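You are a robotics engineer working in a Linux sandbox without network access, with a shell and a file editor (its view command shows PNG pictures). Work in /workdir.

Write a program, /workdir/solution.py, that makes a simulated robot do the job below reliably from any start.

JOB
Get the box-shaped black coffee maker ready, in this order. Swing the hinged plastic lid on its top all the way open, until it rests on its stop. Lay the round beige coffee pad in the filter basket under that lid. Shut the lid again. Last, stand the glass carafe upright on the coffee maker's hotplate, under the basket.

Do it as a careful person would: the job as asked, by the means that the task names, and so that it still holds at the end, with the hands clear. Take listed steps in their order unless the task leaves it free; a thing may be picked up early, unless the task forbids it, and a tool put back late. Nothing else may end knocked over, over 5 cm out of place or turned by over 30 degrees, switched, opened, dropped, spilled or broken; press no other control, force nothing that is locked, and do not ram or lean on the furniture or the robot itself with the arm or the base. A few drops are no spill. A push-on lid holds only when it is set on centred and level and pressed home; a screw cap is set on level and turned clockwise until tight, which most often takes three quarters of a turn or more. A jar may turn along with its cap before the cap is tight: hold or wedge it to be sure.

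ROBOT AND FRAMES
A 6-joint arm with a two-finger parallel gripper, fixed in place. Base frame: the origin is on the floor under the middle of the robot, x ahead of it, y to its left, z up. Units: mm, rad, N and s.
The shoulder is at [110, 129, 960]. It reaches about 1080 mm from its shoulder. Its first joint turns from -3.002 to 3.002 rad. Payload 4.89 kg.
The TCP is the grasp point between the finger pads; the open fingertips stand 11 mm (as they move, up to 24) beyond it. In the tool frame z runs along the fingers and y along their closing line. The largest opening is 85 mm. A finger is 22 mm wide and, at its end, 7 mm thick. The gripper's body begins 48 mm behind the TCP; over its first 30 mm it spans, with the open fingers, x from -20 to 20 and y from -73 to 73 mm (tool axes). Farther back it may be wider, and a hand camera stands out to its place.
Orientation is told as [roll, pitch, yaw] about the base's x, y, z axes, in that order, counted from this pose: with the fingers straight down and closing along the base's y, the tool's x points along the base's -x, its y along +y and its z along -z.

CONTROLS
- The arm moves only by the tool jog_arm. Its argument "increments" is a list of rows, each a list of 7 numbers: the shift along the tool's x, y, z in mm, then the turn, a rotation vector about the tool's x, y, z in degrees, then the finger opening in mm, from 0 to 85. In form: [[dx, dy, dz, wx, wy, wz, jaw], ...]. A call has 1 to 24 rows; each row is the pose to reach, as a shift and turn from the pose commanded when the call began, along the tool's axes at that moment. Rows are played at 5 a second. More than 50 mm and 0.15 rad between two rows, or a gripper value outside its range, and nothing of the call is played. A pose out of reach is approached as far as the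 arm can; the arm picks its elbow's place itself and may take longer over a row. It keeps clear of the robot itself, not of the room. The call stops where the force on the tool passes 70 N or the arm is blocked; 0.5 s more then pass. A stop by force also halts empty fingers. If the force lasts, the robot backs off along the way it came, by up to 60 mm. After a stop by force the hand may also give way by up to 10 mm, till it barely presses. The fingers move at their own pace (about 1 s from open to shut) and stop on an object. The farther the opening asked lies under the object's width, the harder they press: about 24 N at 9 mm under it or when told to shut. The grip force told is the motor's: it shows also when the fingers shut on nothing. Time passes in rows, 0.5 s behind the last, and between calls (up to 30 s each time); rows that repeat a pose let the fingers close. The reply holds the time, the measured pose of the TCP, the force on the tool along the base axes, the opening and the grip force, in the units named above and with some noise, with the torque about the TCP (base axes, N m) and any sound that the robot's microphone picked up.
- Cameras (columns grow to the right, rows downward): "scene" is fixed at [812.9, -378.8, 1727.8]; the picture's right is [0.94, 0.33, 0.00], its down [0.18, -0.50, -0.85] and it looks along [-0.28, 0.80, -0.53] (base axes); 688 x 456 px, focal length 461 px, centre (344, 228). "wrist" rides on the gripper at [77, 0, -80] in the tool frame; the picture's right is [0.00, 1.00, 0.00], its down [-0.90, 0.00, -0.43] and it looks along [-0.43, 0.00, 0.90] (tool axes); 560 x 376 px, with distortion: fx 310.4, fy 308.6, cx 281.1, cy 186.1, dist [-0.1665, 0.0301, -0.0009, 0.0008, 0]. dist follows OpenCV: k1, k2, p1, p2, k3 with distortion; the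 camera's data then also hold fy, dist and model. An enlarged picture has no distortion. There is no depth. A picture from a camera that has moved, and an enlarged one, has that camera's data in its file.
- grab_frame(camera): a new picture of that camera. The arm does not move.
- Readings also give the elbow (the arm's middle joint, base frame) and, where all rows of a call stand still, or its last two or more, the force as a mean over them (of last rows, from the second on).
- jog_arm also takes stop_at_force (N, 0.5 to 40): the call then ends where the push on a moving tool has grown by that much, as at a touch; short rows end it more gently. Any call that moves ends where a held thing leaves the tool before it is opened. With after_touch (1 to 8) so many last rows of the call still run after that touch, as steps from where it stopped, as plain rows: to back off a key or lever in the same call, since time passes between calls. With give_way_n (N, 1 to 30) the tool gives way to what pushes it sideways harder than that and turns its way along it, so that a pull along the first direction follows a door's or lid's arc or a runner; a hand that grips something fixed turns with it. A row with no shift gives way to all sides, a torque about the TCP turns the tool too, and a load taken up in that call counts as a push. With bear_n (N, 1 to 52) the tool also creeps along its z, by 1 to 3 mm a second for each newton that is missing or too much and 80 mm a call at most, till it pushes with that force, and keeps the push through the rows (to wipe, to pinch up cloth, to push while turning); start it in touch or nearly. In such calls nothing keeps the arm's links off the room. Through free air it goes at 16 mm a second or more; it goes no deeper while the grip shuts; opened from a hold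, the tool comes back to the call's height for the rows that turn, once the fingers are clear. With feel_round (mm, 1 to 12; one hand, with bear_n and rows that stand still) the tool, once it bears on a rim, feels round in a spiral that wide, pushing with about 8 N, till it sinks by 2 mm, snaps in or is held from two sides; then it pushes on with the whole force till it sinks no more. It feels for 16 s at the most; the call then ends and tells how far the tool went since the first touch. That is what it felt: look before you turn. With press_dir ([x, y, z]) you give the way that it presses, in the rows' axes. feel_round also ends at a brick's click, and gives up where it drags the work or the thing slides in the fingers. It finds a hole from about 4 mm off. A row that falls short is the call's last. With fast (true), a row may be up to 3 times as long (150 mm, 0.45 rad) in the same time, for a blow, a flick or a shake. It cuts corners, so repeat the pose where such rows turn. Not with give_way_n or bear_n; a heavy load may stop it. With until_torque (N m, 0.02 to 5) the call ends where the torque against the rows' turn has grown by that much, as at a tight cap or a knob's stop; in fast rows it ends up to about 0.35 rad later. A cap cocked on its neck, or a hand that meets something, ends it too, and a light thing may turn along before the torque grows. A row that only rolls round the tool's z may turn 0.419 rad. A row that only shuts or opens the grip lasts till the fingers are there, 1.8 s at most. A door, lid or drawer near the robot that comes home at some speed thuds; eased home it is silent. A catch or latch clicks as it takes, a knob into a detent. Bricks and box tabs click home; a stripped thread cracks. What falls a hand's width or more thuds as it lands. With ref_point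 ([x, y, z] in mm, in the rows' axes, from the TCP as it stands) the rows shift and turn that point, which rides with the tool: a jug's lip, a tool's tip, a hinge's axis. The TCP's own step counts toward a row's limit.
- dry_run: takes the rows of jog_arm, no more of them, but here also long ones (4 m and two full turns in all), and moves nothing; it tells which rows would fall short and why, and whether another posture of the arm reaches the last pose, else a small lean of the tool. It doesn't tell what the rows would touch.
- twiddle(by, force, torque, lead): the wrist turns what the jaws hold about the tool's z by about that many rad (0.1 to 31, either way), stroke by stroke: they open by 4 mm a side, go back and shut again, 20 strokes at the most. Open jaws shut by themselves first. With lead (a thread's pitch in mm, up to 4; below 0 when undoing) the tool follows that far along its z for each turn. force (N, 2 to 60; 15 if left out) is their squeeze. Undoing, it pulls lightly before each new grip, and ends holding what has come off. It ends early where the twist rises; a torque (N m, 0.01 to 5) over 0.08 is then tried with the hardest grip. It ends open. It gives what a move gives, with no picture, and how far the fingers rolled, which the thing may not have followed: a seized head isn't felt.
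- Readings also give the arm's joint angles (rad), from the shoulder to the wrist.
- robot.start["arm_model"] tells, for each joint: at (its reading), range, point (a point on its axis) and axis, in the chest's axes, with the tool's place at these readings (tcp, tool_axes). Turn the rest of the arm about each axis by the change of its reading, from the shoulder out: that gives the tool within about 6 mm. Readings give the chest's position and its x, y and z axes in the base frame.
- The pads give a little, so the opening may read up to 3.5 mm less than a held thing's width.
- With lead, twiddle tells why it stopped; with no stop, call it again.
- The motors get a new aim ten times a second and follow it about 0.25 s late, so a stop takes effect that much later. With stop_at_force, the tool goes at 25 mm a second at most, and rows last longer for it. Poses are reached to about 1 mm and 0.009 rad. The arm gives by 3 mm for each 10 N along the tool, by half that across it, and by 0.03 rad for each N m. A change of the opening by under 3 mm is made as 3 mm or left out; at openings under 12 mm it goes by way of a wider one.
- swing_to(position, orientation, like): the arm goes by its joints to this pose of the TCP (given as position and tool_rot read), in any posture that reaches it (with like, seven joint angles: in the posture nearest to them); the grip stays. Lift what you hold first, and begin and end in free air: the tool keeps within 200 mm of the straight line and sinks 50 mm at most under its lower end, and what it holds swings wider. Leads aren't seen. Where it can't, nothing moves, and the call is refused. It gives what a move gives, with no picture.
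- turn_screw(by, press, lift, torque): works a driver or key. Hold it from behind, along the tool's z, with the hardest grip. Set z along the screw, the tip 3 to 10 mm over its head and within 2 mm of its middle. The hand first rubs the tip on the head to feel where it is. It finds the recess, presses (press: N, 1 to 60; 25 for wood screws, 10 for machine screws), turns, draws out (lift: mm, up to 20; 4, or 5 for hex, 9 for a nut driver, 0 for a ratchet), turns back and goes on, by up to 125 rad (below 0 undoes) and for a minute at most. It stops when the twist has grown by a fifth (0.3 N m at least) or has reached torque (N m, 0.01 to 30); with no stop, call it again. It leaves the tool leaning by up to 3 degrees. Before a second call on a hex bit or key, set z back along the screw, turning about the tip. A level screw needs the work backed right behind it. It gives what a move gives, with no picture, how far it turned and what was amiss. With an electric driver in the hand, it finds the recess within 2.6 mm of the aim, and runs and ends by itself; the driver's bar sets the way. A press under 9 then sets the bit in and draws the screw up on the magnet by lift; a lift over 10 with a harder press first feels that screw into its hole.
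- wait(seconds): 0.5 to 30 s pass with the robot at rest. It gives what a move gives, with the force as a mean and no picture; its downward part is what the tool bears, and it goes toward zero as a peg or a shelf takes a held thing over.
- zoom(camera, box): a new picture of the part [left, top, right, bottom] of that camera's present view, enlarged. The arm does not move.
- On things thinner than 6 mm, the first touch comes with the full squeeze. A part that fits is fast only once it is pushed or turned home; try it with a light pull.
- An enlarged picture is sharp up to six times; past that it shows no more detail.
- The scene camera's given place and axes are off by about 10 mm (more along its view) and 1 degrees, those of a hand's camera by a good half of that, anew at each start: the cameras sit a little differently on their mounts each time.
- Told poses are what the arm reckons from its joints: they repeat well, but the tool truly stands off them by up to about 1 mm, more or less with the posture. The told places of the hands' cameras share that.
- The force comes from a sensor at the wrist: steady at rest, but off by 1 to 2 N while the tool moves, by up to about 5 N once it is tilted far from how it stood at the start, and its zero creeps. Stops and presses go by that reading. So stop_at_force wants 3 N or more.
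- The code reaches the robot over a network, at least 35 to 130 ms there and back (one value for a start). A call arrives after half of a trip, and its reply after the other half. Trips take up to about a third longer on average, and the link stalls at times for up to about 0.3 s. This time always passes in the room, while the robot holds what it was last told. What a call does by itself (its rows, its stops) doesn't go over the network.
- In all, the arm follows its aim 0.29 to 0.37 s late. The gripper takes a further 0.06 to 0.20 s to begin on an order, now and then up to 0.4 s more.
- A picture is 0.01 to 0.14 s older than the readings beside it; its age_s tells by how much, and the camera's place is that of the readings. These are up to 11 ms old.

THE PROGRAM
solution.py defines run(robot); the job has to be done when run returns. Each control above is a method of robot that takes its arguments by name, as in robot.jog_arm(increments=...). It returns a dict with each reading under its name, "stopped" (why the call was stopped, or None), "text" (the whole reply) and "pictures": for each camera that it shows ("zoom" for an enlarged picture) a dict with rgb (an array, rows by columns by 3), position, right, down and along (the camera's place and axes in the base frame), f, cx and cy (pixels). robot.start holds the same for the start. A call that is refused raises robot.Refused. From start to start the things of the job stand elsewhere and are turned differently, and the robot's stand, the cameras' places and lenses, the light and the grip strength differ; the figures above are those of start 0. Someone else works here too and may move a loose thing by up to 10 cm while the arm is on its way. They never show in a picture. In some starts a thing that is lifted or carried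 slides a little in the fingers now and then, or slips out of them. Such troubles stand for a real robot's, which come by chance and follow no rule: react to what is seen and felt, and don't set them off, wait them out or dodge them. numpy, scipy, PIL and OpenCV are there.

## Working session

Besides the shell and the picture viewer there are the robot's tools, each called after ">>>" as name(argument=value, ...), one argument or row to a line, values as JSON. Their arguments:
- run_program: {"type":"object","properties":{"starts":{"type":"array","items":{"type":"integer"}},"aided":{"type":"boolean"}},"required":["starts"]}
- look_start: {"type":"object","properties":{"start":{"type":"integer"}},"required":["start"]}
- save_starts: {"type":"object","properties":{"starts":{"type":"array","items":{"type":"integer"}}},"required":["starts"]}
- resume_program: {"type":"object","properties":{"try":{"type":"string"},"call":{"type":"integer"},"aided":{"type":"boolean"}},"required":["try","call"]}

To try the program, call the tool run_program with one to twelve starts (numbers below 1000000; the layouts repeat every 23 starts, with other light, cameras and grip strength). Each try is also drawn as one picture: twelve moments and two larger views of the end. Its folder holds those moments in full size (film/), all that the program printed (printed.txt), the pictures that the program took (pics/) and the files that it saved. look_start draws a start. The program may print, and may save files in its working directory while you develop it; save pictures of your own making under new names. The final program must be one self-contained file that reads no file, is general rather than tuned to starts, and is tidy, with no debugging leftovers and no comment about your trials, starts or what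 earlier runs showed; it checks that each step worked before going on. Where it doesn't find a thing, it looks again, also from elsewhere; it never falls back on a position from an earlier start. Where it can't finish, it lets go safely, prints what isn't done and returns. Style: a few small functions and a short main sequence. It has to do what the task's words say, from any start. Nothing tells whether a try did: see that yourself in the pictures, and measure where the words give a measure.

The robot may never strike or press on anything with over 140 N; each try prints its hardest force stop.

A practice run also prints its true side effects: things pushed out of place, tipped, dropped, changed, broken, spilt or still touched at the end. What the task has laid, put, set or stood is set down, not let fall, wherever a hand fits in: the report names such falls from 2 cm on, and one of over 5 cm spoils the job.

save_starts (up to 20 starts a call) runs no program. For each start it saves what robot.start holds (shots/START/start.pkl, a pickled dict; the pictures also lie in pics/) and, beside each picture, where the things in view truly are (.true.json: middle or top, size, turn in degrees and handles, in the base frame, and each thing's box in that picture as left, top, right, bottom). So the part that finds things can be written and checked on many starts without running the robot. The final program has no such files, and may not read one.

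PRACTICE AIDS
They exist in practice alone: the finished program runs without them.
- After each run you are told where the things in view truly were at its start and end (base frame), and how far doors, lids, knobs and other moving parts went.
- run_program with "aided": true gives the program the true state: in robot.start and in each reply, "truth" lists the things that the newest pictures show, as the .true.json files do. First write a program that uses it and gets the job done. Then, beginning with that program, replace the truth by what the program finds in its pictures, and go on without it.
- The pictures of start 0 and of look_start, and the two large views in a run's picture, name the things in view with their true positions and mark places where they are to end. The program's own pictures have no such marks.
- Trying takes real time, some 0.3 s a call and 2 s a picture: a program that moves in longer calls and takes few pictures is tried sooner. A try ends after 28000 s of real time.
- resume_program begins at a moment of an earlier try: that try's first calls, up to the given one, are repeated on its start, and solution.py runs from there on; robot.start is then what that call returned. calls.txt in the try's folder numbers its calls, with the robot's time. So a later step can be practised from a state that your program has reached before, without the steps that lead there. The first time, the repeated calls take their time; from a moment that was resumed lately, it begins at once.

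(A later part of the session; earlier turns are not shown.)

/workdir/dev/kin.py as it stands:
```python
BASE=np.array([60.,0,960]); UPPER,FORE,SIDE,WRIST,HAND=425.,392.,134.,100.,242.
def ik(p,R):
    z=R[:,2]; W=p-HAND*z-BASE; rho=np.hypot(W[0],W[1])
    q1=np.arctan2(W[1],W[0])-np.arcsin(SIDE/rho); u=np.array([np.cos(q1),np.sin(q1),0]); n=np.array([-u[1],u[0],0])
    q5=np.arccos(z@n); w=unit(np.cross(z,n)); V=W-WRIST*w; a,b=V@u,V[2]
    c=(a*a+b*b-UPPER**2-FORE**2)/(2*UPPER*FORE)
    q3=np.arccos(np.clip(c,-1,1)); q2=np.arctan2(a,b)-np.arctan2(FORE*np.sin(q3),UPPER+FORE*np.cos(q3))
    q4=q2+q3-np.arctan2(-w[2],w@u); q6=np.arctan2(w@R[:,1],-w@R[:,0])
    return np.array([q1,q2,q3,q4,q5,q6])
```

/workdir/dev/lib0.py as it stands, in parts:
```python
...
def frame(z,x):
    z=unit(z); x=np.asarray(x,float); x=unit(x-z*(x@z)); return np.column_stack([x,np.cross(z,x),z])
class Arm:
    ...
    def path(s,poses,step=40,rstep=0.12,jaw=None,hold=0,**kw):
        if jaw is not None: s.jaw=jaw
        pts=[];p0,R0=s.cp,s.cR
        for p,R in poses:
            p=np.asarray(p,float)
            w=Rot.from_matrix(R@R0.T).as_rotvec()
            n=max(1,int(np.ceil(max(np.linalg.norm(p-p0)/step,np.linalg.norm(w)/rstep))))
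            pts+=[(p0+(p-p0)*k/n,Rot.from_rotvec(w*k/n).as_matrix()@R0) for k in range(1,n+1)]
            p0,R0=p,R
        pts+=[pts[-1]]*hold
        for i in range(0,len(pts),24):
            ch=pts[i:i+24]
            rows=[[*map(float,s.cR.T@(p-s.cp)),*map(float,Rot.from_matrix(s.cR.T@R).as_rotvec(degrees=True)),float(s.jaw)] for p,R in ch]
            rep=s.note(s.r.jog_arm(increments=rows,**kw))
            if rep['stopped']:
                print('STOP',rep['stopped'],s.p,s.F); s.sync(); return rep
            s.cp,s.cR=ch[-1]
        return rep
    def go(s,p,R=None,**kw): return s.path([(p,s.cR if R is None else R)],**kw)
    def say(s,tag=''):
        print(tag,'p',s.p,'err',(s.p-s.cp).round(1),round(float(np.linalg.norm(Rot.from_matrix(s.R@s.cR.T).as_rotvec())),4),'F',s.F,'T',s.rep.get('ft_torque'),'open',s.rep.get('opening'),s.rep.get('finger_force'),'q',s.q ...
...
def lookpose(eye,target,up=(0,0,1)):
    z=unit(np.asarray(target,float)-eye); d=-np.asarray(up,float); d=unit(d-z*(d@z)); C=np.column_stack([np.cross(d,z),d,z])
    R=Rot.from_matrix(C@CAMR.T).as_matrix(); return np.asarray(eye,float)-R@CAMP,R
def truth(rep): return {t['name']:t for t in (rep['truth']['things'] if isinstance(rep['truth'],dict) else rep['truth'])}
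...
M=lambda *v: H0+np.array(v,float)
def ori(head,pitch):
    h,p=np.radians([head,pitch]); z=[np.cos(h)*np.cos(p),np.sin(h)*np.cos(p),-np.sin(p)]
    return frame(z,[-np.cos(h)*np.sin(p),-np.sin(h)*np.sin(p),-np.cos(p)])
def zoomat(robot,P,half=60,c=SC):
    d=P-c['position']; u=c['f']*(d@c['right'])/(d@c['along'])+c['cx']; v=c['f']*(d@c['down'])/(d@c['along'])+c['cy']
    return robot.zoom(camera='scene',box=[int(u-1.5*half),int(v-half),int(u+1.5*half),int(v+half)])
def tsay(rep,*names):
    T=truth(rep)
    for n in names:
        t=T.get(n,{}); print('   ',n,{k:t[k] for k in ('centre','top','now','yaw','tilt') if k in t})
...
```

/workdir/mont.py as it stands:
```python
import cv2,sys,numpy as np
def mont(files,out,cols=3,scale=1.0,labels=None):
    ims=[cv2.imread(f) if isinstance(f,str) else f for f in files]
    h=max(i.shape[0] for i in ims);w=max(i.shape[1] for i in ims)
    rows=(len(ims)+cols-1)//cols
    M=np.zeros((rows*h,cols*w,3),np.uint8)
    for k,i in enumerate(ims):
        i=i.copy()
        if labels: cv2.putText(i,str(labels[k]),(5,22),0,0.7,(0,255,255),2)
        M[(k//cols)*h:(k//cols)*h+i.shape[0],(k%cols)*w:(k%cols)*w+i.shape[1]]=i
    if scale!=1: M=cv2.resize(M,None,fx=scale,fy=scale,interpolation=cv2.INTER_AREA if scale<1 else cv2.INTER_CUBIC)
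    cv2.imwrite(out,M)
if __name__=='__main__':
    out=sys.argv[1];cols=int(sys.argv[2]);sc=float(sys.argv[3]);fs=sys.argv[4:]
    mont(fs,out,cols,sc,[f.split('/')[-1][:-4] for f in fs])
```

>>> resume_program(
  try="runs/004_start0",
  call=37,
  aided=true,
)

```text
start 0: the program ran to its end; ended at 77 s after 27 calls; force stops 0; side effects: none; picture: runs/005_start0/film.png
truly, at the start (base frame, mm): coffee maker lid middle [392.0, 668.0, 1152.0], turned to -0.0 degrees (shut 0.0, open 88.0); coffee pad middle [711.0, 399.0, 918.0], turned -24.0 degrees; coffee carafe middle [914.0, 310.0, 966.0], turned -160.0 degrees; coffee maker hotplate top [392.0, 632.0, 948.0], turned 0.0 degrees
truly, at the end (base frame, mm): coffee maker lid middle [395.0, 739.0, 1261.0], turned to 82.9 degrees (shut 0.0, open 88.0); coffee pad middle [711.0, 399.0, 918.0], turned -24.0 degrees; coffee carafe middle [914.0, 310.0, 966.0], turned -160.0 degrees; coffee maker hotplate top [392.0, 618.0, 947.0], turned -1.0 degrees; coffee maker power switch middle [426.0, 538.0, 926.0], turned to -0.0 degrees (shut 0.0, open 50.0); coffee maker middle [393.0, 655.0, 1030.0], turned -1.0 degrees; coffee tray middle [295.0, 636.0, 918.0], turned -1.0 degrees; kettle base middle [221.0, 619.0, 926.0], turned 170.0 degrees; kettle middle [190.0, 624.0, 1029.0], turned 170.0 degrees; kettle lid middle [218.0, 619.0, 1130.0], turned to -0.0 degrees (shut 0.0, open 82.0); tea cupboard teaspoon drawer middle [285.0, 704.0, 768.0], slid to 0.0 (shut 0.0, open 400.0)
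truly, parts that move: coffee maker lid turns from 0 (shut) to 88 (open) degrees: -0 at the start, -0 to 83 on the way, 82.9 at the end; kettle lid turns from 0 (shut) to 82 (open) degrees: -0 at the start, -0 to -0 on the way, -0 at the end; coffee maker power switch turns from 0 (shut) to 50 (open) degrees: -0 at the start, -0 to -0 on the way, -0 at the end; tea cupboard teaspoon drawer slides from 0 (shut) to 400 (open) mm: 0 at the start, 0 to 0 on the way, 0 at the end; hand soap dispenser pump slides from 0 (shut) to 15 (open) mm: -0 at the start, -0 to -0 on the way, -0 at the end
 0.9] T [0.61, 0.55, 0.02] open 4.8 21.8 q [0.83 0.36 0.   1.15 1.53 1.56 0.84] t 56.0
3 p [ 392.1  570.8 1140.7] err [0.1 2.8 0.7] 0.0245 F [-0.1  7.5  0.4] T [0.74, -0.03, -0.14] open 4.8 22.5 q [0.83 0.36 0.   1.15 1.53 1.56 0.84] t 57.3
    coffee maker {'centre': [392.0, 665.0, 1030.0], 'yaw': 0.0, 'tilt': 0}
    coffee maker hotplate {'top': [392.0, 628.0, 947.0], 'yaw': 0.0}
    coffee maker power switch {'centre': [426.0, 548.0, 926.0], 'now': -0.0}
    coffee maker lid {'centre': [393.0, 749.0, 1261.0], 'now': 82.9}
4 p [ 391.7  568.2 1140.6] err [-0.3  2.2  0.6] 0.024 F [ 0.9  8.4 -0.6] T [0.58, -0.19, -0.25] open 4.8 22.4 q [0.83 0.35 0.   1.16 1.53 1.56 0.84] t 58.6
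5 p [ 391.8  567.5 1140.6] err [-0.2  3.5  0.6] 0.0253 F [0.1 8.4 0. ] T [0.67, 0.0, -0.26] open 4.8 22.5 q [0.83 0.35 0.   1.16 1.53 1.56 0.84] t 59.9
6 p [ 391.8  565.6 1140.6] err [-0.2  3.6  0.6] 0.0285 F [-0.3 10.8  0. ] T [0.64, -0.09, -0.3] open 4.8 22.3 q [0.83 0.35 0.   1.17 1.54 1.55 0.84] t 61.1
    coffee maker {'centre': [393.0, 659.0, 1030.0], 'yaw': -1.0, 'tilt': 0}
    coffee maker hotplate {'top': [392.0, 623.0, 948.0], 'yaw': -1.0}
    coffee maker power switch {'centre': [426.0, 543.0, 926.0], 'now': -0.0}
    coffee maker lid {'centre': [394.0, 743.0, 1262.0], 'now': 82.9}
7 p [ 391.7  564.1 1140.8] err [-0.3  4.1  0.8] 0.0266 F [ 0.3 11.6 -0.4] T [0.67, -0.03, -0.32] open 4.8 21.8 q [0.83 0.34 0.   1.17 1.54 1.55 0.84] t 62.5
8 p [ 391.4  561.5 1140.6] err [-0.6  3.5  0.6] 0.0273 F [ 0.4 10.7  0.2] T [0.66, -0.03, -0.35] open 4.8 22.8 q [0.82 0.34 0.   1.18 1.54 1.55 0.83] t 63.7
9 p [ 391.1  560.  1140.5] err [-0.9  4.   0.5] 0.0279 F [-0.5 13.4 -0.4] T [0.67, 0.05, -0.36] open 4.8 22.2 q [0.82 0.33 0.   1.19 1.54 1.55 0.83] t 65.0
    coffee maker {'centre': [393.0, 654.0, 1030.0], 'yaw': -1.0, 'tilt': 0}
    coffee maker hotplate {'top': [392.0, 617.0, 948.0], 'yaw': -1.0}
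    coffee maker power switch {'centre': [426.0, 538.0, 926.0], 'now': -0.0}
    coffee maker lid {'centre': [394.0, 738.0, 1261.0], 'now': 82.9}
rel p [ 390.8  559.5 1140.8] err [-1.2  3.5  0.8] 0.0271 F [ 0.2  0.3 -0.1] T [-0.04, 0.03, -0.01] open 30.0 0.0 q [0.82 0.34 0.   1.18 1.53 1.55 0.84] t 67.7
    coffee maker {'centre': [393.0, 655.0, 1030.0], 'yaw': -1.0, 'tilt': 0}
    coffee maker hotplate {'top': [392.0, 618.0, 947.0], 'yaw': -1.0}
    coffee maker power switch {'centre': [426.0, 538.0, 926.0], 'now': -0.0}
    coffee maker lid {'centre': [395.0, 739.0, 1261.0], 'now': 82.9}
```

```bash
cd /workdir; head -4 runs/005_start0/printed.txt; ls runs/005_start0/pics/*.png | wc -l;  python3 mont.py v/a.png 3 1 $(ls runs/005_start0/pics/*{zoom,wrist}.png | sort | tail -8 | awk 'NR!=3 && NR!=4')
```

```text
pre p [ 392.1  573.7 1140.8] err [ 0.1 -0.3  0.8] 0.003 F [ 0.1 -0.8  0.7] T [0.1, 0.02, 0.0] open 30.0 0.1 q [0.84 0.38 0.   1.12 1.5  1.57 0.84] t 51.0
grip p [ 392.   575.1 1140.7] err [0.  1.1 0.7] 0.0191 F [-0.5  2.1  0. ] T [0.69, 0.03, 0.03] open 4.8 22.4 q [0.84 0.37 0.   1.13 1.52 1.56 0.84] t 53.4
1 p [ 392.   574.8 1140.7] err [0.  2.8 0.7] 0.0231 F [ 0.1  7.1 -0.2] T [0.68, 0.06, 0.04] open 4.8 21.8 q [0.84 0.37 0.   1.13 1.52 1.55 0.84] t 54.8
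2 p [ 391.7  572.1 1140.6] err [-0.3  2.1  0.6] 0.0234 F [1.2 6.4 0.9] T [0.61, 0.55, 0.02] open 4.8 21.8 q [0.83 0.36 0.   1.15 1.53 1.56 0.84] t 56.0
8
```

View /workdir/v/a.png

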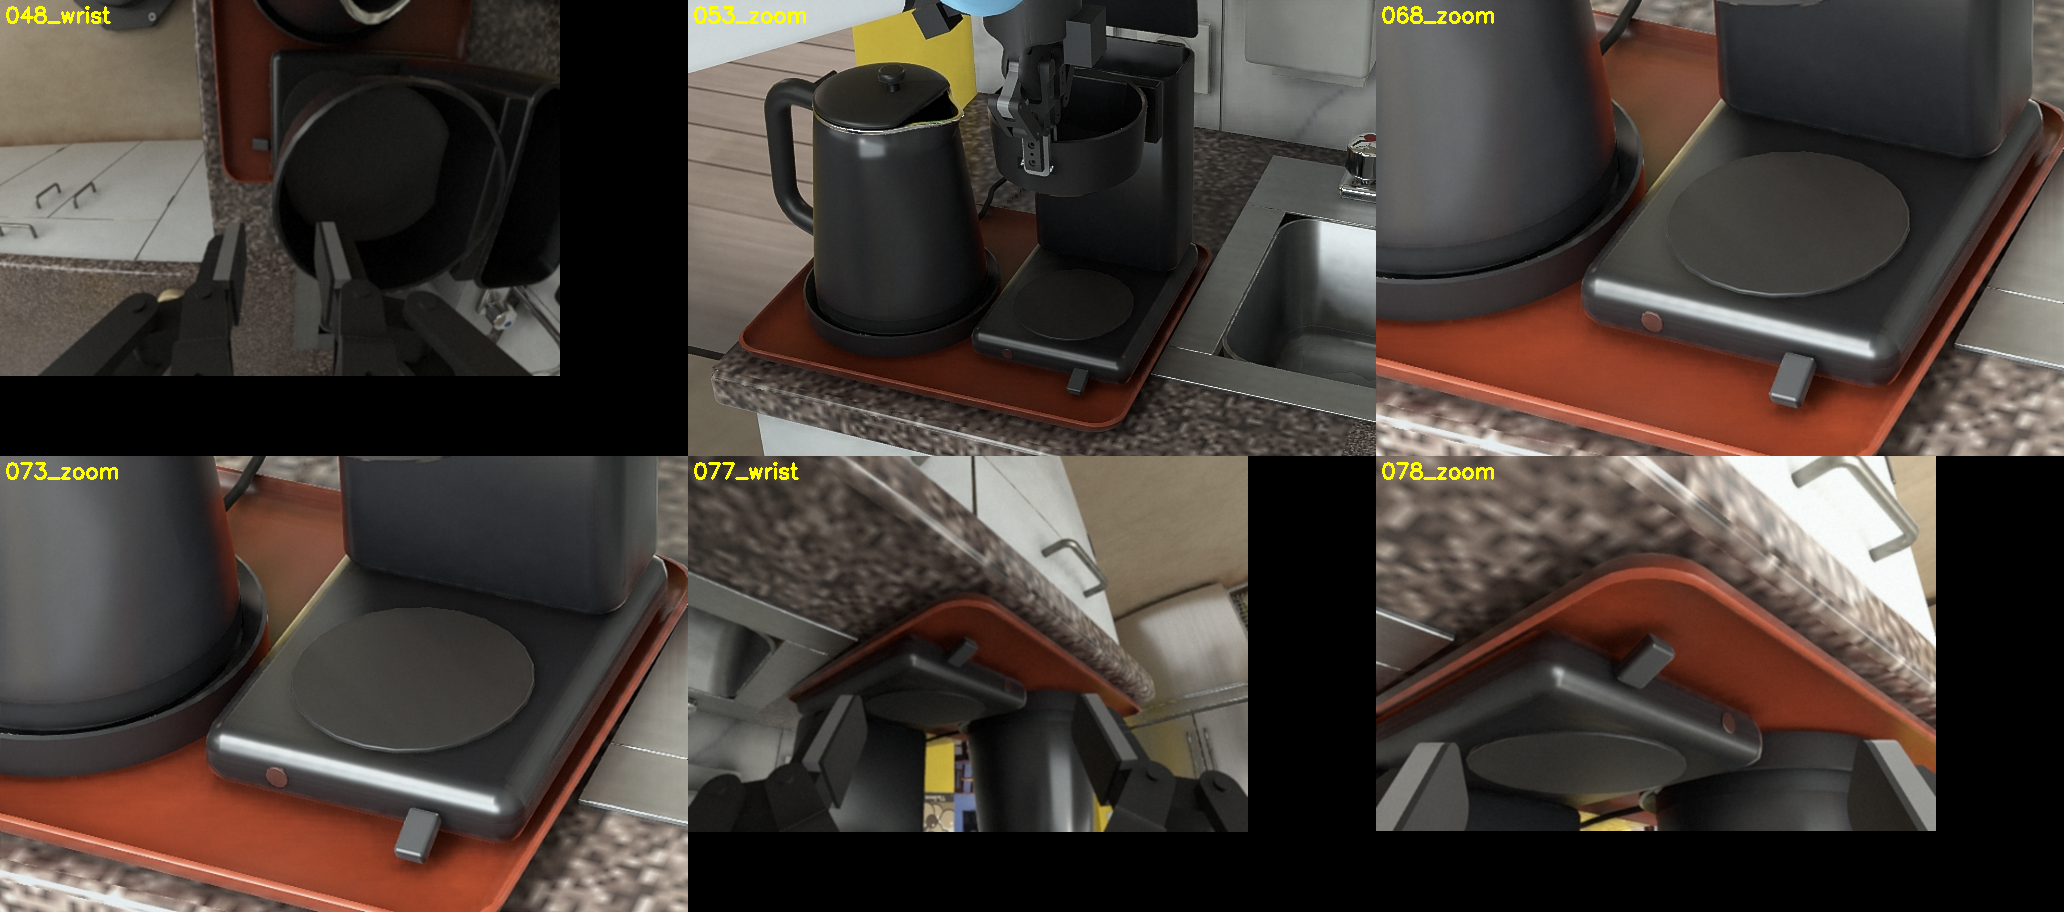

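```bash
cd /workdir; grep -n . runs/005_start0/calls.txt | sed -n '48,58p'; sed -i 's/pts=\[\];p0,R0=s.cp,s.cR/s.sync();pts=[];p0,R0=s.cp,s.cR/' dev/lib0.py; cat > dev/e4.py <<'E'
def run(robot):
    global H0
    a=Arm(robot)
    a.go(M(0,-82,1140),ori(0,90),stop_at_force=30);a.say('drawn')
    a.go(a.p,jaw=30,hold=5); a.go(a.p+[0,0,80]); a.go(M(0,-180,1300))
    rep=zoomat(robot,M(0,-60,960),35); tsay(rep,'coffee maker','coffee maker hotplate','coffee maker lid','coffee tray','kettle')
    H0=np.array(truth(rep)['coffee maker hotplate']['top'])*[1,1,0]
    R=ori(90,30); tipoff=24*R[:,2]-11*R[:,0]
    a.go(M(0,60,1350)-tipoff,R,jaw=0); a.say()
    for y in (105,112,118,121,124,127,130,134,138):
        a.go(M(0,y,1350)-tipoff,stop_at_force=12); print(y,a.F,(a.p+tipoff-H0).round(1)); tsay(zoomat(robot,M(0,100,1160),60) ,'coffee maker lid','coffee maker')
        if a.rep['stopped']: break
    a.go(M(0,-50,1350)-tipoff); a.go(M(0,-200,1300),ori(0,90),jaw=85)
    tsay(zoomat(robot,M(0,100,1160),60) ,'coffee maker lid','coffee maker')
    P=np.array([711,399,918.])
    a.go(P+[0,0,200]); robot.grab_frame(camera='wrist'); a.go(P+[0,0,80]); robot.grab_frame(camera='wrist')
    a.go(P+[0,0,13],stop_at_force=8); a.say('at pad'); a.go(a.p,jaw=55,hold=6); a.say('grip'); robot.grab_frame(camera='wrist'); zoomat(robot,P+[0,0,30],30)
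    a.go(a.p+[0,0,300]); a.say('lift'); robot.grab_frame(camera='wrist')
    a.go(M(0,0,1230)); a.go(M(0,0,1170)); robot.grab_frame(camera='wrist'); a.say('over')
    a.go(M(0,0,1100),stop_at_force=6); a.say('down'); rep=zoomat(robot,M(0,0,1140),30); tsay(rep,'coffee pad'); robot.grab_frame(camera='wrist')
    a.go(a.p,jaw=70,hold=4); a.say('open'); a.go(a.p+[0,0,100]); rep=robot.grab_frame(camera='wrist'); tsay(rep,'coffee pad','filter basket')
    a.go(M(0,-150,1350))
E
cat dev/lib0.py dev/kin.py dev/e4.py > solution.py
```

```text
48:48 57.3 s zoom
49:49 58.6 s jog_arm
50:50 59.9 s jog_arm
51:51 61.1 s jog_arm
52:52 61.2 s zoom
53:53 62.5 s jog_arm
54:54 63.7 s jog_arm
55:55 65.0 s jog_arm
56:56 65.0 s zoom
57:57 67.7 s jog_arm
58:58 68.8 s jog_arm
```

>>> resume_program(
  try="runs/005_start0",
  call=55,
  aided=true,
)

```text
start 0: the program ran to its end; ended at 111 s after 39 calls; force stops 0; side effects: none; picture: runs/006_start0/film.png
truly, at the start (base frame, mm): coffee maker lid middle [392.0, 668.0, 1152.0], turned to -0.0 degrees (shut 0.0, open 88.0); coffee pad middle [711.0, 399.0, 918.0], turned -24.0 degrees; coffee carafe middle [914.0, 310.0, 966.0], turned -160.0 degrees; coffee maker hotplate top [392.0, 632.0, 948.0], turned 0.0 degrees
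truly, at the end (base frame, mm): coffee maker lid middle [395.0, 747.0, 1262.0], turned to 87.2 degrees (shut 0.0, open 88.0); coffee pad middle [392.0, 617.0, 1097.0], turned -26.0 degrees; filter basket top [393.0, 621.0, 1089.0], turned -1.0 degrees; coffee carafe middle [914.0, 310.0, 966.0], turned -160.0 degrees; coffee maker hotplate top [393.0, 618.0, 947.0], turned -1.0 degrees; kettle lid middle [218.0, 620.0, 1130.0], turned to -0.0 degrees (shut 0.0, open 82.0); mug middle [392.0, 809.0, 1399.0], turned 110.0 degrees; mug middle [309.0, 809.0, 1399.0], turned 100.0 degrees; mug middle [485.0, 808.0, 1399.0], turned 68.0 degrees; mug middle [207.0, 795.0, 1399.0], turned 180.0 degrees; mug middle [590.0, 808.0, 1399.0], turned 68.0 degrees; coffee maker middle [394.0, 655.0, 1030.0], turned -1.0 degrees; coffee maker power switch middle [427.0, 539.0, 926.0], turned to -0.0 degrees (shut 0.0, open 50.0); kettle middle [190.0, 625.0, 1029.0], turned 170.0 degrees
truly, parts that move: coffee maker lid turns from 0 (shut) to 88 (open) degrees: -0 at the start, -0 to 87.3 on the way, 87.2 at the end; kettle lid turns from 0 (shut) to 82 (open) degrees: -0 at the start, -0 to -0 on the way, -0 at the end; coffee maker power switch turns from 0 (shut) to 50 (open) degrees: -0 at the start, -0 to -0 on the way, -0 at the end; tea cupboard teaspoon drawer slides from 0 (shut) to 400 (open) mm: 0 at the start, 0 to 0 on the way, 0 at the end; hand soap dispenser pump slides from 0 (shut) to 15 (open) mm: -0 at the start, -0 to -0 on the way, -0 at the end; toaster browning dial turns from 0 (shut) to 250 (open) degrees: 100 at the start, 100 to 100 on the way, 100 at the end; toaster cancel button slides from 0 (shut) to 2 (open) mm: -0 at the start, -0 to -0 on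 the way, -0 at the end
2.5  652.5 1351.6] err [ 0.5  0.8 -0.9] 0.0043 F [ 1.4 -1.5 -3.7] T [0.61, 0.13, 0.16] open 0.0 19.4 q [ 0.68  0.19  0.    1.33  2.34  0.83 -0.56] t 75.0
105 [ 1.9 -2.3 -3.2] [  -0.9  104.6 1349.7]
    coffee maker lid {'centre': [395.0, 739.0, 1261.0], 'now': 83.0}
    coffee maker {}
112 [ 0.9 -0.6 -3.8] [   0.   112.1 1350.6]
    coffee maker lid {'centre': [395.0, 743.0, 1262.0], 'now': 85.2}
    coffee maker {}
118 [ 1.5 -1.5 -2.9] [  -0.1  118.5 1348.7]
    coffee maker lid {'centre': [395.0, 747.0, 1262.0], 'now': 87.0}
    coffee maker {}
121 [ 0.3 -6.3 -4.5] [   0.3  119.4 1350.8]
    coffee maker lid {'centre': [395.0, 747.0, 1262.0], 'now': 87.3}
    coffee maker {}
STOP stopped in row 1: the force on the tool changed by as much as was asked; the commanded pose now lies on the row's line, as far along as the tool got [ 392.3  711.1 1353.5] [ 0.8 -5.9 -3.3]
124 [ 0.8 -5.9 -3.3] [   0.3  119.4 1351. ]
    coffee maker lid {'centre': [395.0, 747.0, 1262.0], 'now': 87.3}
    coffee maker {}
    coffee maker lid {'centre': [395.0, 747.0, 1262.0], 'now': 87.2}
    coffee maker {'centre': [394.0, 655.0, 1030.0], 'yaw': -1.0, 'tilt': 0}
at pad p [711.4 399.4 930.5] err [ 0.4  0.4 -0.5] 0.0111 F [ 0.1 -0.6 -0.4] T [0.08, 0.0, 0.01] open 85.3 0.1 q [0.38 0.71 0.   1.15 1.86 1.58 0.38] t 94.9
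grip p [711.4 399.3 930.8] err [ 0.  -0.1  0.3] 0.0041 F [ 0.3 -0.9  0.4] T [0.1, 0.03, 0.0] open 62.8 18.5 q [0.37 0.7  0.   1.15 1.86 1.57 0.37] t 97.0
lift p [ 711.3  398.4 1211. ] err [ -0.1  -0.9 -19.8] 0.0028 F [ 1.2 -0.5 -0.3] T [0.06, 0.16, 0.0] open 62.4 18.6 q [0.37 0.91 0.   0.04 0.94 1.57 0.37] t 99.4
over p [ 392.5  617.8 1170.2] err [ 0.5 -0.2  0.2] 0.0028 F [-0.2 -0.9  0.3] T [0.12, -0.04, 0.0] open 62.4 18.1 q [0.88 0.5  0.   0.86 1.37 1.57 0.88] t 103.3
STOP stopped in row 2: the force on the tool changed by as much as was asked; the commanded pose now lies on the row's line, as far along as the tool got [ 392.2  617.6 1120.3] [0.7 0.  1.5]
down p [ 392.2  617.6 1120.3] err [0. 0. 0.] 0.0 F [0.7 0.  1.5] T [0.03, 0.06, 0.0] open 62.4 18.3 q [0.88 0.48 0.   1.02 1.5  1.57 0.89] t 106.4
    coffee pad {'centre': [392.0, 617.0, 1102.0], 'yaw': -26.0, 'tilt': 0}
open p [ 391.8  618.6 1120.7] err [-0.4  1.   0.4] 0.0028 F [ 0.5 -1.   0.5] T [0.14, 0.06, -0.01] open 70.3 0.1 q [0.89 0.48 0.   1.02 1.5  1.57 0.89] t 108.4
    coffee pad {'centre': [392.0, 617.0, 1097.0], 'yaw': -26.0, 'tilt': 0}
    filter basket {'top': [393.0, 621.0, 1089.0], 'yaw': -1.0}
```

```bash
cd /workdir; head -8 runs/006_start0/printed.txt | cut -c1-250; ls runs/006_start0/pics/*.png | tail -10;  python3 mont.py v/a.png 3 1 $(ls runs/006_start0/pics/*{zoom,wrist}.png | sort | tail -9 )
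```

```text
drawn p [ 392.9  545.9 1139.9] err [ 0.9 -4.1 -0.1] 0.0221 F [0.3 0.6 0.3] T [-0.08, 0.04, -0.01] open 84.8 0.1 q [0.82 0.33 0.   1.18 1.5  1.58 0.81] t 66.7
    coffee maker {'centre': [393.0, 655.0, 1030.0], 'yaw': -1.0, 'tilt': 0}
    coffee maker hotplate {'top': [392.0, 618.0, 947.0], 'yaw': -1.0}
    coffee maker lid {'centre': [394.0, 738.0, 1261.0], 'now': 82.5}
    coffee tray {'centre': [295.0, 636.0, 918.0], 'yaw': -1.0, 'tilt': 0}
    kettle {'centre': [190.0, 624.0, 1029.0], 'yaw': 170.0, 'tilt': 0}
 p [ 392.5  652.5 1351.6] err [ 0.5  0.8 -0.9] 0.0043 F [ 1.4 -1.5 -3.7] T [0.61, 0.13, 0.16] open 0.0 19.4 q [ 0.68  0.19  0.    1.33  2.34  0.83 -0.56] t 75.0
105 [ 1.9 -2.3 -3.2] [  -0.9  104.6 1349.7]
runs/006_start0/pics/091_zoom.png
runs/006_start0/pics/093_wrist.png
runs/006_start0/pics/095_wrist.png
runs/006_start0/pics/099_wrist.png
runs/006_start0/pics/100_zoom.png
runs/006_start0/pics/102_wrist.png
runs/006_start0/pics/106_wrist.png
runs/006_start0/pics/108_zoom.png
runs/006_start0/pics/109_wrist.png
runs/006_start0/pics/113_wrist.png
```

View /workdir/v/a.png

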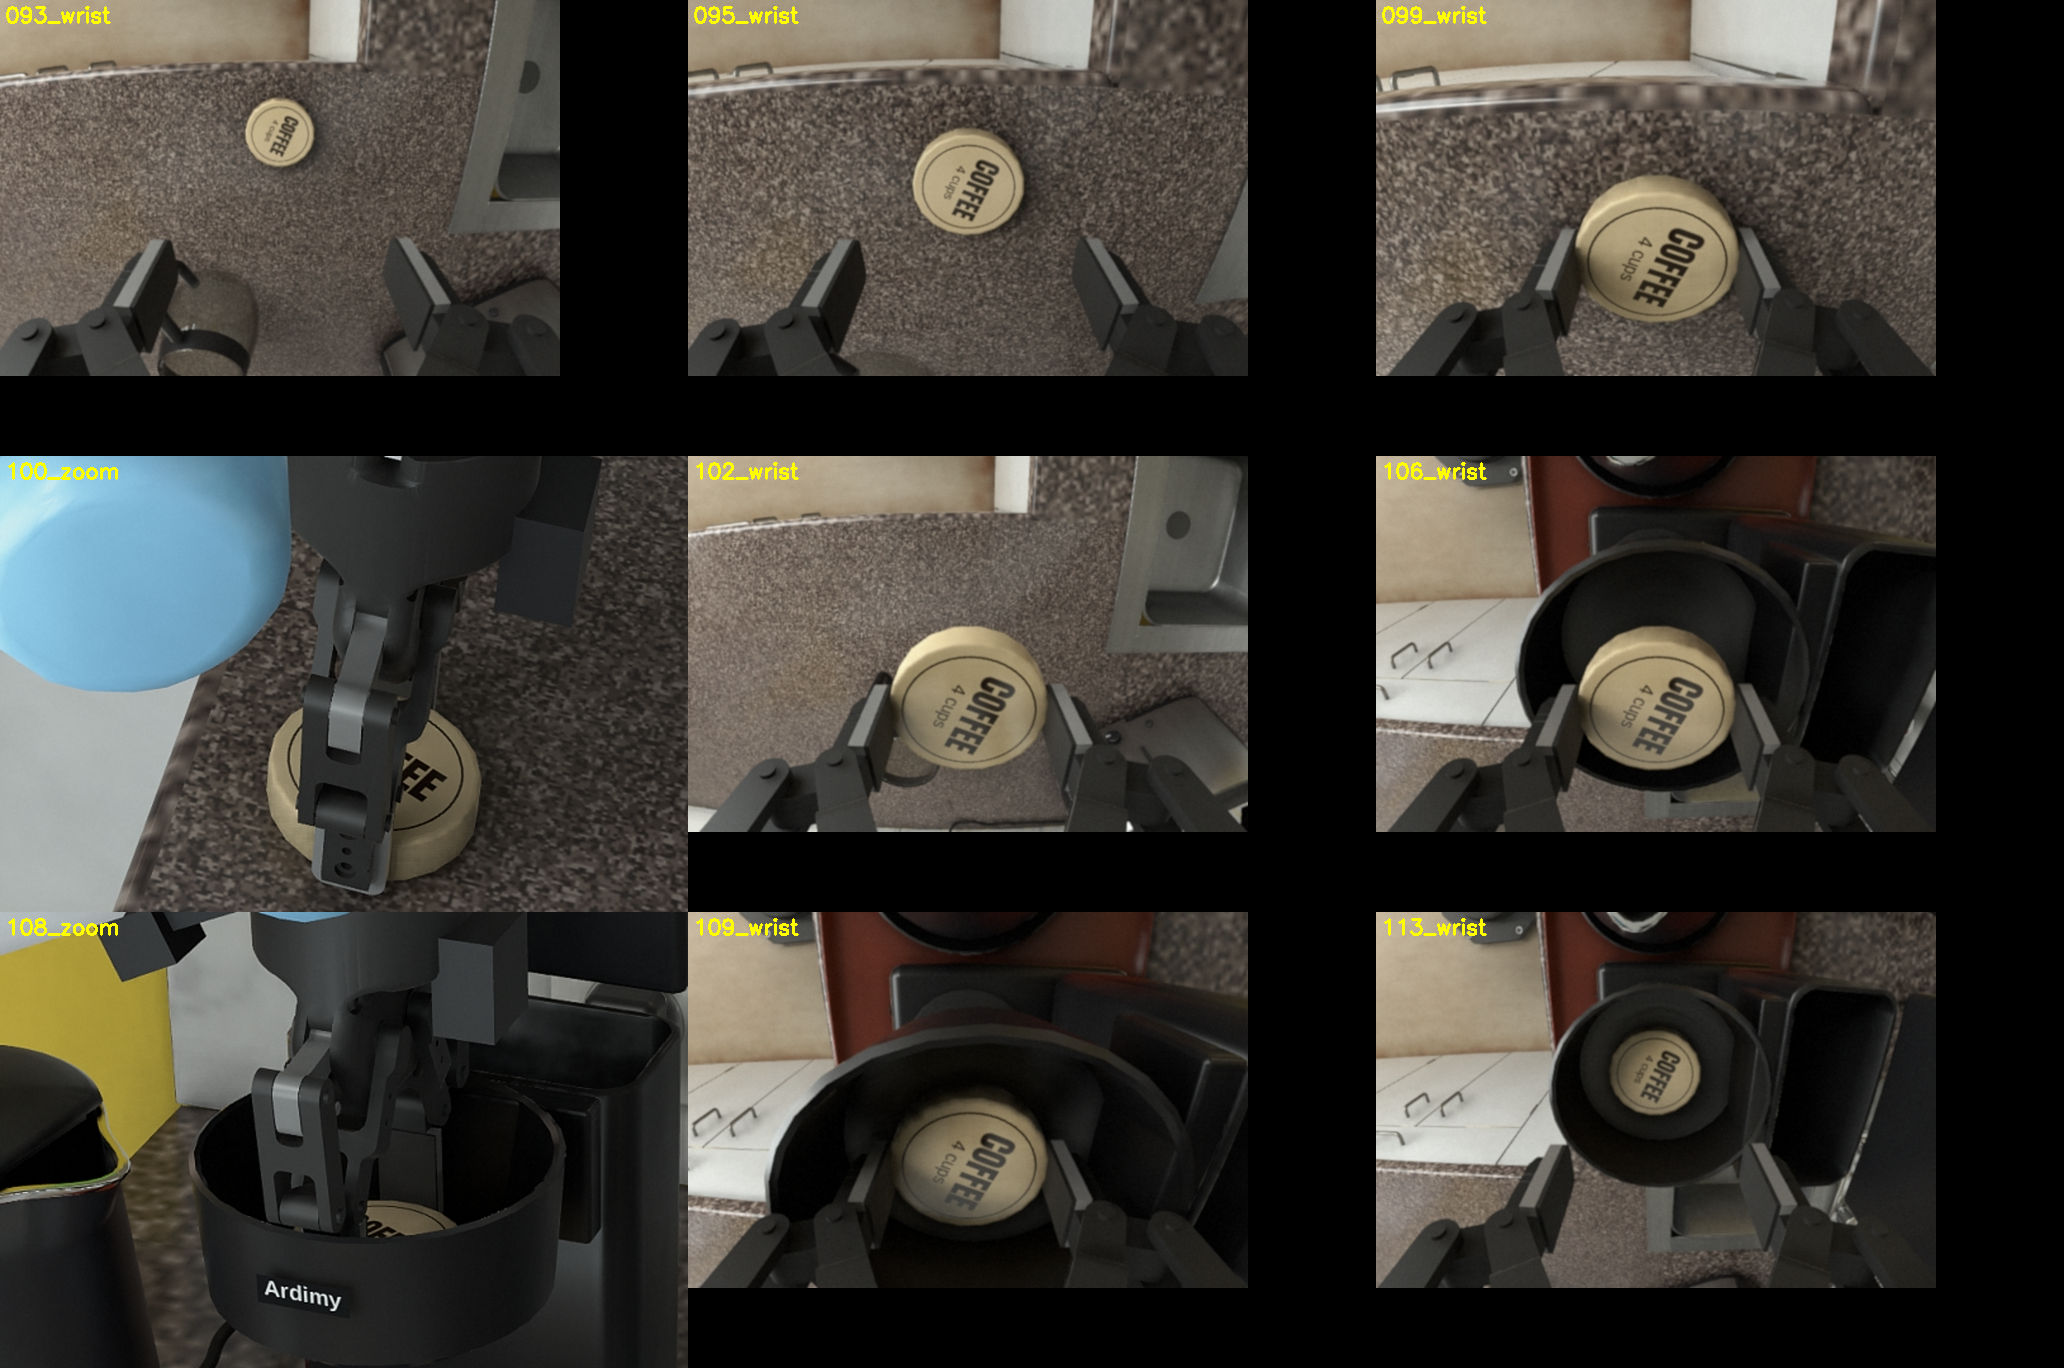

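```bash
cd /workdir; tail -2 runs/006_start0/calls.txt; cat >> dev/lib0.py <<'E'
def ext(w): return np.sqrt(57.15**2-(w/2-5)**2)-32.4
E
cat > dev/e5.py <<'E'
def run(robot):
    global H0
    a=Arm(robot); H0=np.array([393.,618,0])
    z=np.array([0,np.cos(np.radians(60)),-np.sin(np.radians(60))]); R=frame(z,[-1,0,0]); w=30
    up=R[:,1]*np.sign(R[1,1]); tip=ext(w)*z+w/2*up
    def arc(al,r=212,n=2): t=np.radians(al); return M(0,140-r*np.cos(t)-n*np.sin(t),1158+r*np.sin(t)-n*np.cos(t))
    a.go(arc(88,n=-5)-tip-80*z,R,jaw=w); a.say(); a.go(arc(88,n=-5)-tip,stop_at_force=5); a.say(); zoomat(robot,arc(88),25)
    for al in (84,75,65,55,45,35,25,15,10,6,3,1,0):
        a.go(arc(al)-tip,stop_at_force=15); rep=zoomat(robot,arc(al),45) if al in (84,65,45,25,15,6,3,0) else a.rep
        print(al,a.F,truth(rep).get('coffee maker lid',{}).get('now'),a.rep['text'].split('\n')[-1][:60])
    a.go(arc(-2)-tip,stop_at_force=8); a.say('press'); a.go(a.p-80*z); tsay(zoomat(robot,arc(0),45),'coffee maker lid','coffee maker')
    C=np.array([914,310,966.]); h=np.array([np.cos(np.radians(-160)),np.sin(np.radians(-160)),0]); s=np.array([-h[1],h[0],0])
    a.go(M(150,-300,1250),ori(0,80),jaw=85)
    for e in (C+h*250+[0,0,300],C+s*260+h*60+[0,0,90],C+s*170+h*170+[0,0,130],C+h*280+[0,0,130],C+h*100+[0,0,270]):
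        p,R=lookpose(e,C+h*10,up=(0,0,-1)); print(ik(p,R).round(2)); a.go(p,R); a.say(); robot.grab_frame(camera='wrist'); robot.zoom(camera='wrist',box=[140,92,420,280])
E
cat dev/lib0.py dev/kin.py dev/e5.py > solution.py
```

```text
93 109.7 s grab_frame
94 111.4 s jog_arm
```

>>> resume_program(
  try="runs/006_start0",
  call=94,
  aided=true,
)

```text
start 0: the program ran to its end; ended at 155 s after 43 calls; force stops 0; side effects: none; picture: runs/007_start0/film.png
truly, at the start (base frame, mm): coffee maker lid middle [392.0, 668.0, 1152.0], turned to -0.0 degrees (shut 0.0, open 88.0); coffee pad middle [711.0, 399.0, 918.0], turned -24.0 degrees; coffee carafe middle [914.0, 310.0, 966.0], turned -160.0 degrees; coffee maker hotplate top [392.0, 632.0, 948.0], turned 0.0 degrees
truly, at the end (base frame, mm): coffee maker lid middle [395.0, 747.0, 1262.0], turned to 87.1 degrees (shut 0.0, open 88.0); coffee pad middle [391.0, 618.0, 1097.0], turned -26.0 degrees; coffee carafe middle [914.0, 310.0, 966.0], turned -160.0 degrees; coffee maker hotplate top [393.0, 618.0, 947.0], turned -1.0 degrees; toaster browning dial middle [966.0, 628.0, 948.0], turned to 100.0 degrees (shut 0.0, open 250.0); two-handled beaker middle [951.0, 566.0, 1416.0], turned -45.0 degrees; toaster cancel button middle [941.0, 683.0, 948.0], slid to -0.0 (shut 0.0, open 2.0)
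truly, parts that move: coffee maker lid turns from 0 (shut) to 88 (open) degrees: -0 at the start, -0 to 87.3 on the way, 87.1 at the end; kettle lid turns from 0 (shut) to 82 (open) degrees: -0 at the start, -0 to -0 on the way, -0 at the end; coffee maker power switch turns from 0 (shut) to 50 (open) degrees: -0 at the start, -0 to -0 on the way, -0 at the end; toaster browning dial turns from 0 (shut) to 250 (open) degrees: 100 at the start, 100 to 100 on the way, 100 at the end; tea cupboard teaspoon drawer slides from 0 (shut) to 400 (open) mm: 0 at the start, 0 to 0 on the way, 0 at the end; toaster cancel button slides from 0 (shut) to 2 (open) mm: -0 at the start, -0 to -0 on the way, -0 at the end
 0.04, 0.03] open 30.4 0.1 q [0.8  0.65 0.   0.06 0.94 1.36 0.83] t 115.2
84 [ 0.  -1.5 -1.7] 87.1 chest axes: [[1.0, 0.0, 0.0], [0.0, 1.0, 0.0], [0.0, 0.0, 1.
75 [ 1.6 -1.6 -1.9] 87.1 chest axes: [[1.0, 0.0, 0.0], [0.0, 1.0, 0.0], [0.0, 0.0, 1.
65 [ 0.6 -1.5 -1.9] 87.1 chest axes: [[1.0, 0.0, 0.0], [0.0, 1.0, 0.0], [0.0, 0.0, 1.
55 [ 0.5 -1.  -1.1] 87.1 chest axes: [[1.0, 0.0, 0.0], [0.0, 1.0, 0.0], [0.0, 0.0, 1.
45 [ 0.5 -1.2 -1.2] 87.1 chest axes: [[1.0, 0.0, 0.0], [0.0, 1.0, 0.0], [0.0, 0.0, 1.
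35 [ 0.3 -1.1 -1.1] 87.1 chest axes: [[1.0, 0.0, 0.0], [0.0, 1.0, 0.0], [0.0, 0.0, 1.
25 [ 0.9 -1.1 -1.4] 87.1 chest axes: [[1.0, 0.0, 0.0], [0.0, 1.0, 0.0], [0.0, 0.0, 1.
15 [ 0.6 -1.6 -1.4] 87.1 chest axes: [[1.0, 0.0, 0.0], [0.0, 1.0, 0.0], [0.0, 0.0, 1.
10 [ 1.  -1.2 -1.3] 87.1 chest axes: [[1.0, 0.0, 0.0], [0.0, 1.0, 0.0], [0.0, 0.0, 1.
6 [ 0.6 -1.2 -0.6] 87.1 chest axes: [[1.0, 0.0, 0.0], [0.0, 1.0, 0.0], [0.0, 0.0, 1.
3 [ 1.  -1.5 -0.9] 87.1 chest axes: [[1.0, 0.0, 0.0], [0.0, 1.0, 0.0], [0.0, 0.0, 1.
1 [ 0.9 -0.9 -0.9] 87.1 chest axes: [[1.0, 0.0, 0.0], [0.0, 1.0, 0.0], [0.0, 0.0, 1.
0 [ 0.3 -1.5 -1.6] 87.1 chest axes: [[1.0, 0.0, 0.0], [0.0, 1.0, 0.0], [0.0, 0.0, 1.
press p [ 392.5  521.5 1162.3] err [-0.5  0.2  0.5] 0.002 F [ 1.1 -1.5 -1.3] T [0.32, 0.14, 0.09] open 30.4 0.0 q [0.62 0.04 0.   1.64 2.01 1.15 0.69] t 140.3
    coffee maker lid {'centre': [395.0, 747.0, 1262.0], 'now': 87.1}
    coffee maker {'centre': [394.0, 655.0, 1030.0], 'yaw': -1.0, 'tilt': 0}
[ 0.15  0.5   0.85  1.58  1.53 -0.19]
 p [ 766.6  254.1 1205.5] err [-0.  -2.3 -0.1] 0.0083 F [-0.3  0.9 -0.9] T [-0.12, -0.08, -0.02] open 85.3 0.0 q [ 0.15  0.5   0.    0.85  1.57  1.53 -0.19] t 145.4
[-0.17  1.21  0.    0.9   0.83 -2.02]
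 p [ 914.8  162.9 1068.5] err [-14.2   8.1  13.2] 0.1231 F [ 0.8 -2.4 -2.2] T [0.5, 0.12, 0.07] open 85.3 0.1 q [-0.16  1.16  0.    0.05  1.01  0.84 -1.84] t 149.1
[-0.1   0.61  1.1   1.93  0.99 -1.2 ]
 p [ 855.4  192.4 1076.3] err [-0.1  0.1  0.9] 0.0035 F [ 1.4 -0.7 -1.9] T [0.27, 0.09, 0.15] open 85.3 0.1 q [-0.1   0.61  0.    1.1   1.93  0.99 -1.19] t 150.8
[ 0.12  0.32  1.66  2.64  1.43 -0.18]
 p [ 754.1  251.4 1081.6] err [-0.3 -0.5 -0.3] 0.0051 F [ 1.2  0.6 -2.7] T [0.0, -0.1, -0.01] open 85.3 0.1 q [ 0.12  0.32  0.    1.66  2.65  1.43 -0.18] t 152.9
[ 0.2   1.07  0.    0.94  1.59 -0.15]
 p [ 850.1  287.5 1129.9] err [-32.5 -11.1 -17.2] 0.2055 F [ 0.1 -0.4 -0.4] T [0.05, 0.01, 0.01] open 85.3 0.1 q [ 0.18  1.02  0.    0.06  1.17  1.56 -0.17] t 155.1
```

```bash
cd /workdir; head -20 runs/007_start0/printed.txt | cut -c1-200; ls runs/007_start0/pics/*.png | tr '\n' ' ' | sed 's#runs/007_start0/pics/##g';  python3 mont.py v/a.png 4 0.8 $(ls runs/007_start0/pics/*zoom.png | sort | awk 'NR==1||NR==4||NR==9||NR>10' )
```

```text
 p [ 391.8  562.9 1391.9] err [  -1.2 -127.8  -60.6] 0.2987 F [ 0.1 -0.8 -0.5] T [0.13, 0.02, 0.01] open 30.4 0.1 q [0.77 0.62 0.   0.05 0.84 1.42 0.79] t 112.8
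 p [ 390.5  605.8 1387.6] err [  -2.5 -124.9    4.4] 0.2127 F [ 0.4 -1.6 -1. ] T [0.27, 0.04, 0.03] open 30.4 0.1 q [0.8  0.65 0.   0.06 0.94 1.36 0.83] t 115.2
84 [ 0.  -1.5 -1.7] 87.1 chest axes: [[1.0, 0.0, 0.0], [0.0, 1.0, 0.0], [0.0, 0.0, 1.
75 [ 1.6 -1.6 -1.9] 87.1 chest axes: [[1.0, 0.0, 0.0], [0.0, 1.0, 0.0], [0.0, 0.0, 1.
65 [ 0.6 -1.5 -1.9] 87.1 chest axes: [[1.0, 0.0, 0.0], [0.0, 1.0, 0.0], [0.0, 0.0, 1.
55 [ 0.5 -1.  -1.1] 87.1 chest axes: [[1.0, 0.0, 0.0], [0.0, 1.0, 0.0], [0.0, 0.0, 1.
45 [ 0.5 -1.2 -1.2] 87.1 chest axes: [[1.0, 0.0, 0.0], [0.0, 1.0, 0.0], [0.0, 0.0, 1.
35 [ 0.3 -1.1 -1.1] 87.1 chest axes: [[1.0, 0.0, 0.0], [0.0, 1.0, 0.0], [0.0, 0.0, 1.
25 [ 0.9 -1.1 -1.4] 87.1 chest axes: [[1.0, 0.0, 0.0], [0.0, 1.0, 0.0], [0.0, 0.0, 1.
15 [ 0.6 -1.6 -1.4] 87.1 chest axes: [[1.0, 0.0, 0.0], [0.0, 1.0, 0.0], [0.0, 0.0, 1.
10 [ 1.  -1.2 -1.3] 87.1 chest axes: [[1.0, 0.0, 0.0], [0.0, 1.0, 0.0], [0.0, 0.0, 1.
6 [ 0.6 -1.2 -0.6] 87.1 chest axes: [[1.0, 0.0, 0.0], [0.0, 1.0, 0.0], [0.0, 0.0, 1.
3 [ 1.  -1.5 -0.9] 87.1 chest axes: [[1.0, 0.0, 0.0], [0.0, 1.0, 0.0], [0.0, 0.0, 1.
1 [ 0.9 -0.9 -0.9] 87.1 chest axes: [[1.0, 0.0, 0.0], [0.0, 1.0, 0.0], [0.0, 0.0, 1.
0 [ 0.3 -1.5 -1.6] 87.1 chest axes: [[1.0, 0.0, 0.0], [0.0, 1.0, 0.0], [0.0, 0.0, 1.
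press p [ 392.5  521.5 1162.3] err [-0.5  0.2  0.5] 0.002 F [ 1.1 -1.5 -1.3] T [0.32, 0.14, 0.09] open 30.4 0.0 q [0.62 0.04 0.   1.64 2.01 1.15 0.69] t 140.3
    coffee maker lid {'centre': [395.0, 747.0, 1262.0], 'now': 87.1}
    coffee maker {'centre': [394.0, 655.0, 1030.0], 'yaw': -1.0, 'tilt': 0}
[ 0.15  0.5   0.85  1.58  1.53 -0.19]
 p [ 766.6  254.1 1205.5] err [-0.  -2.3 -0.1] 0.0083 F [-0.3  0.9 -0.9] T [-0.12, -0.08, -0.02] open 85.3 0.0 q [ 0.15  0.5   0.    0.85  1.57  1.53 -0.19] t 145.4
120_zoom.png 122_zoom.png 126_zoom.png 129_zoom.png 133_zoom.png 135_zoom.png 139_zoom.png 141_zoom.png 144_zoom.png 147_zoom.png 151_wrist.png 152_zoom.png 154_wrist.png 155_zoom.png 157_wrist.png 158_zoom.png 161_wrist.png 162_zoom.png 164_wrist.png 165_zoom.png 
```

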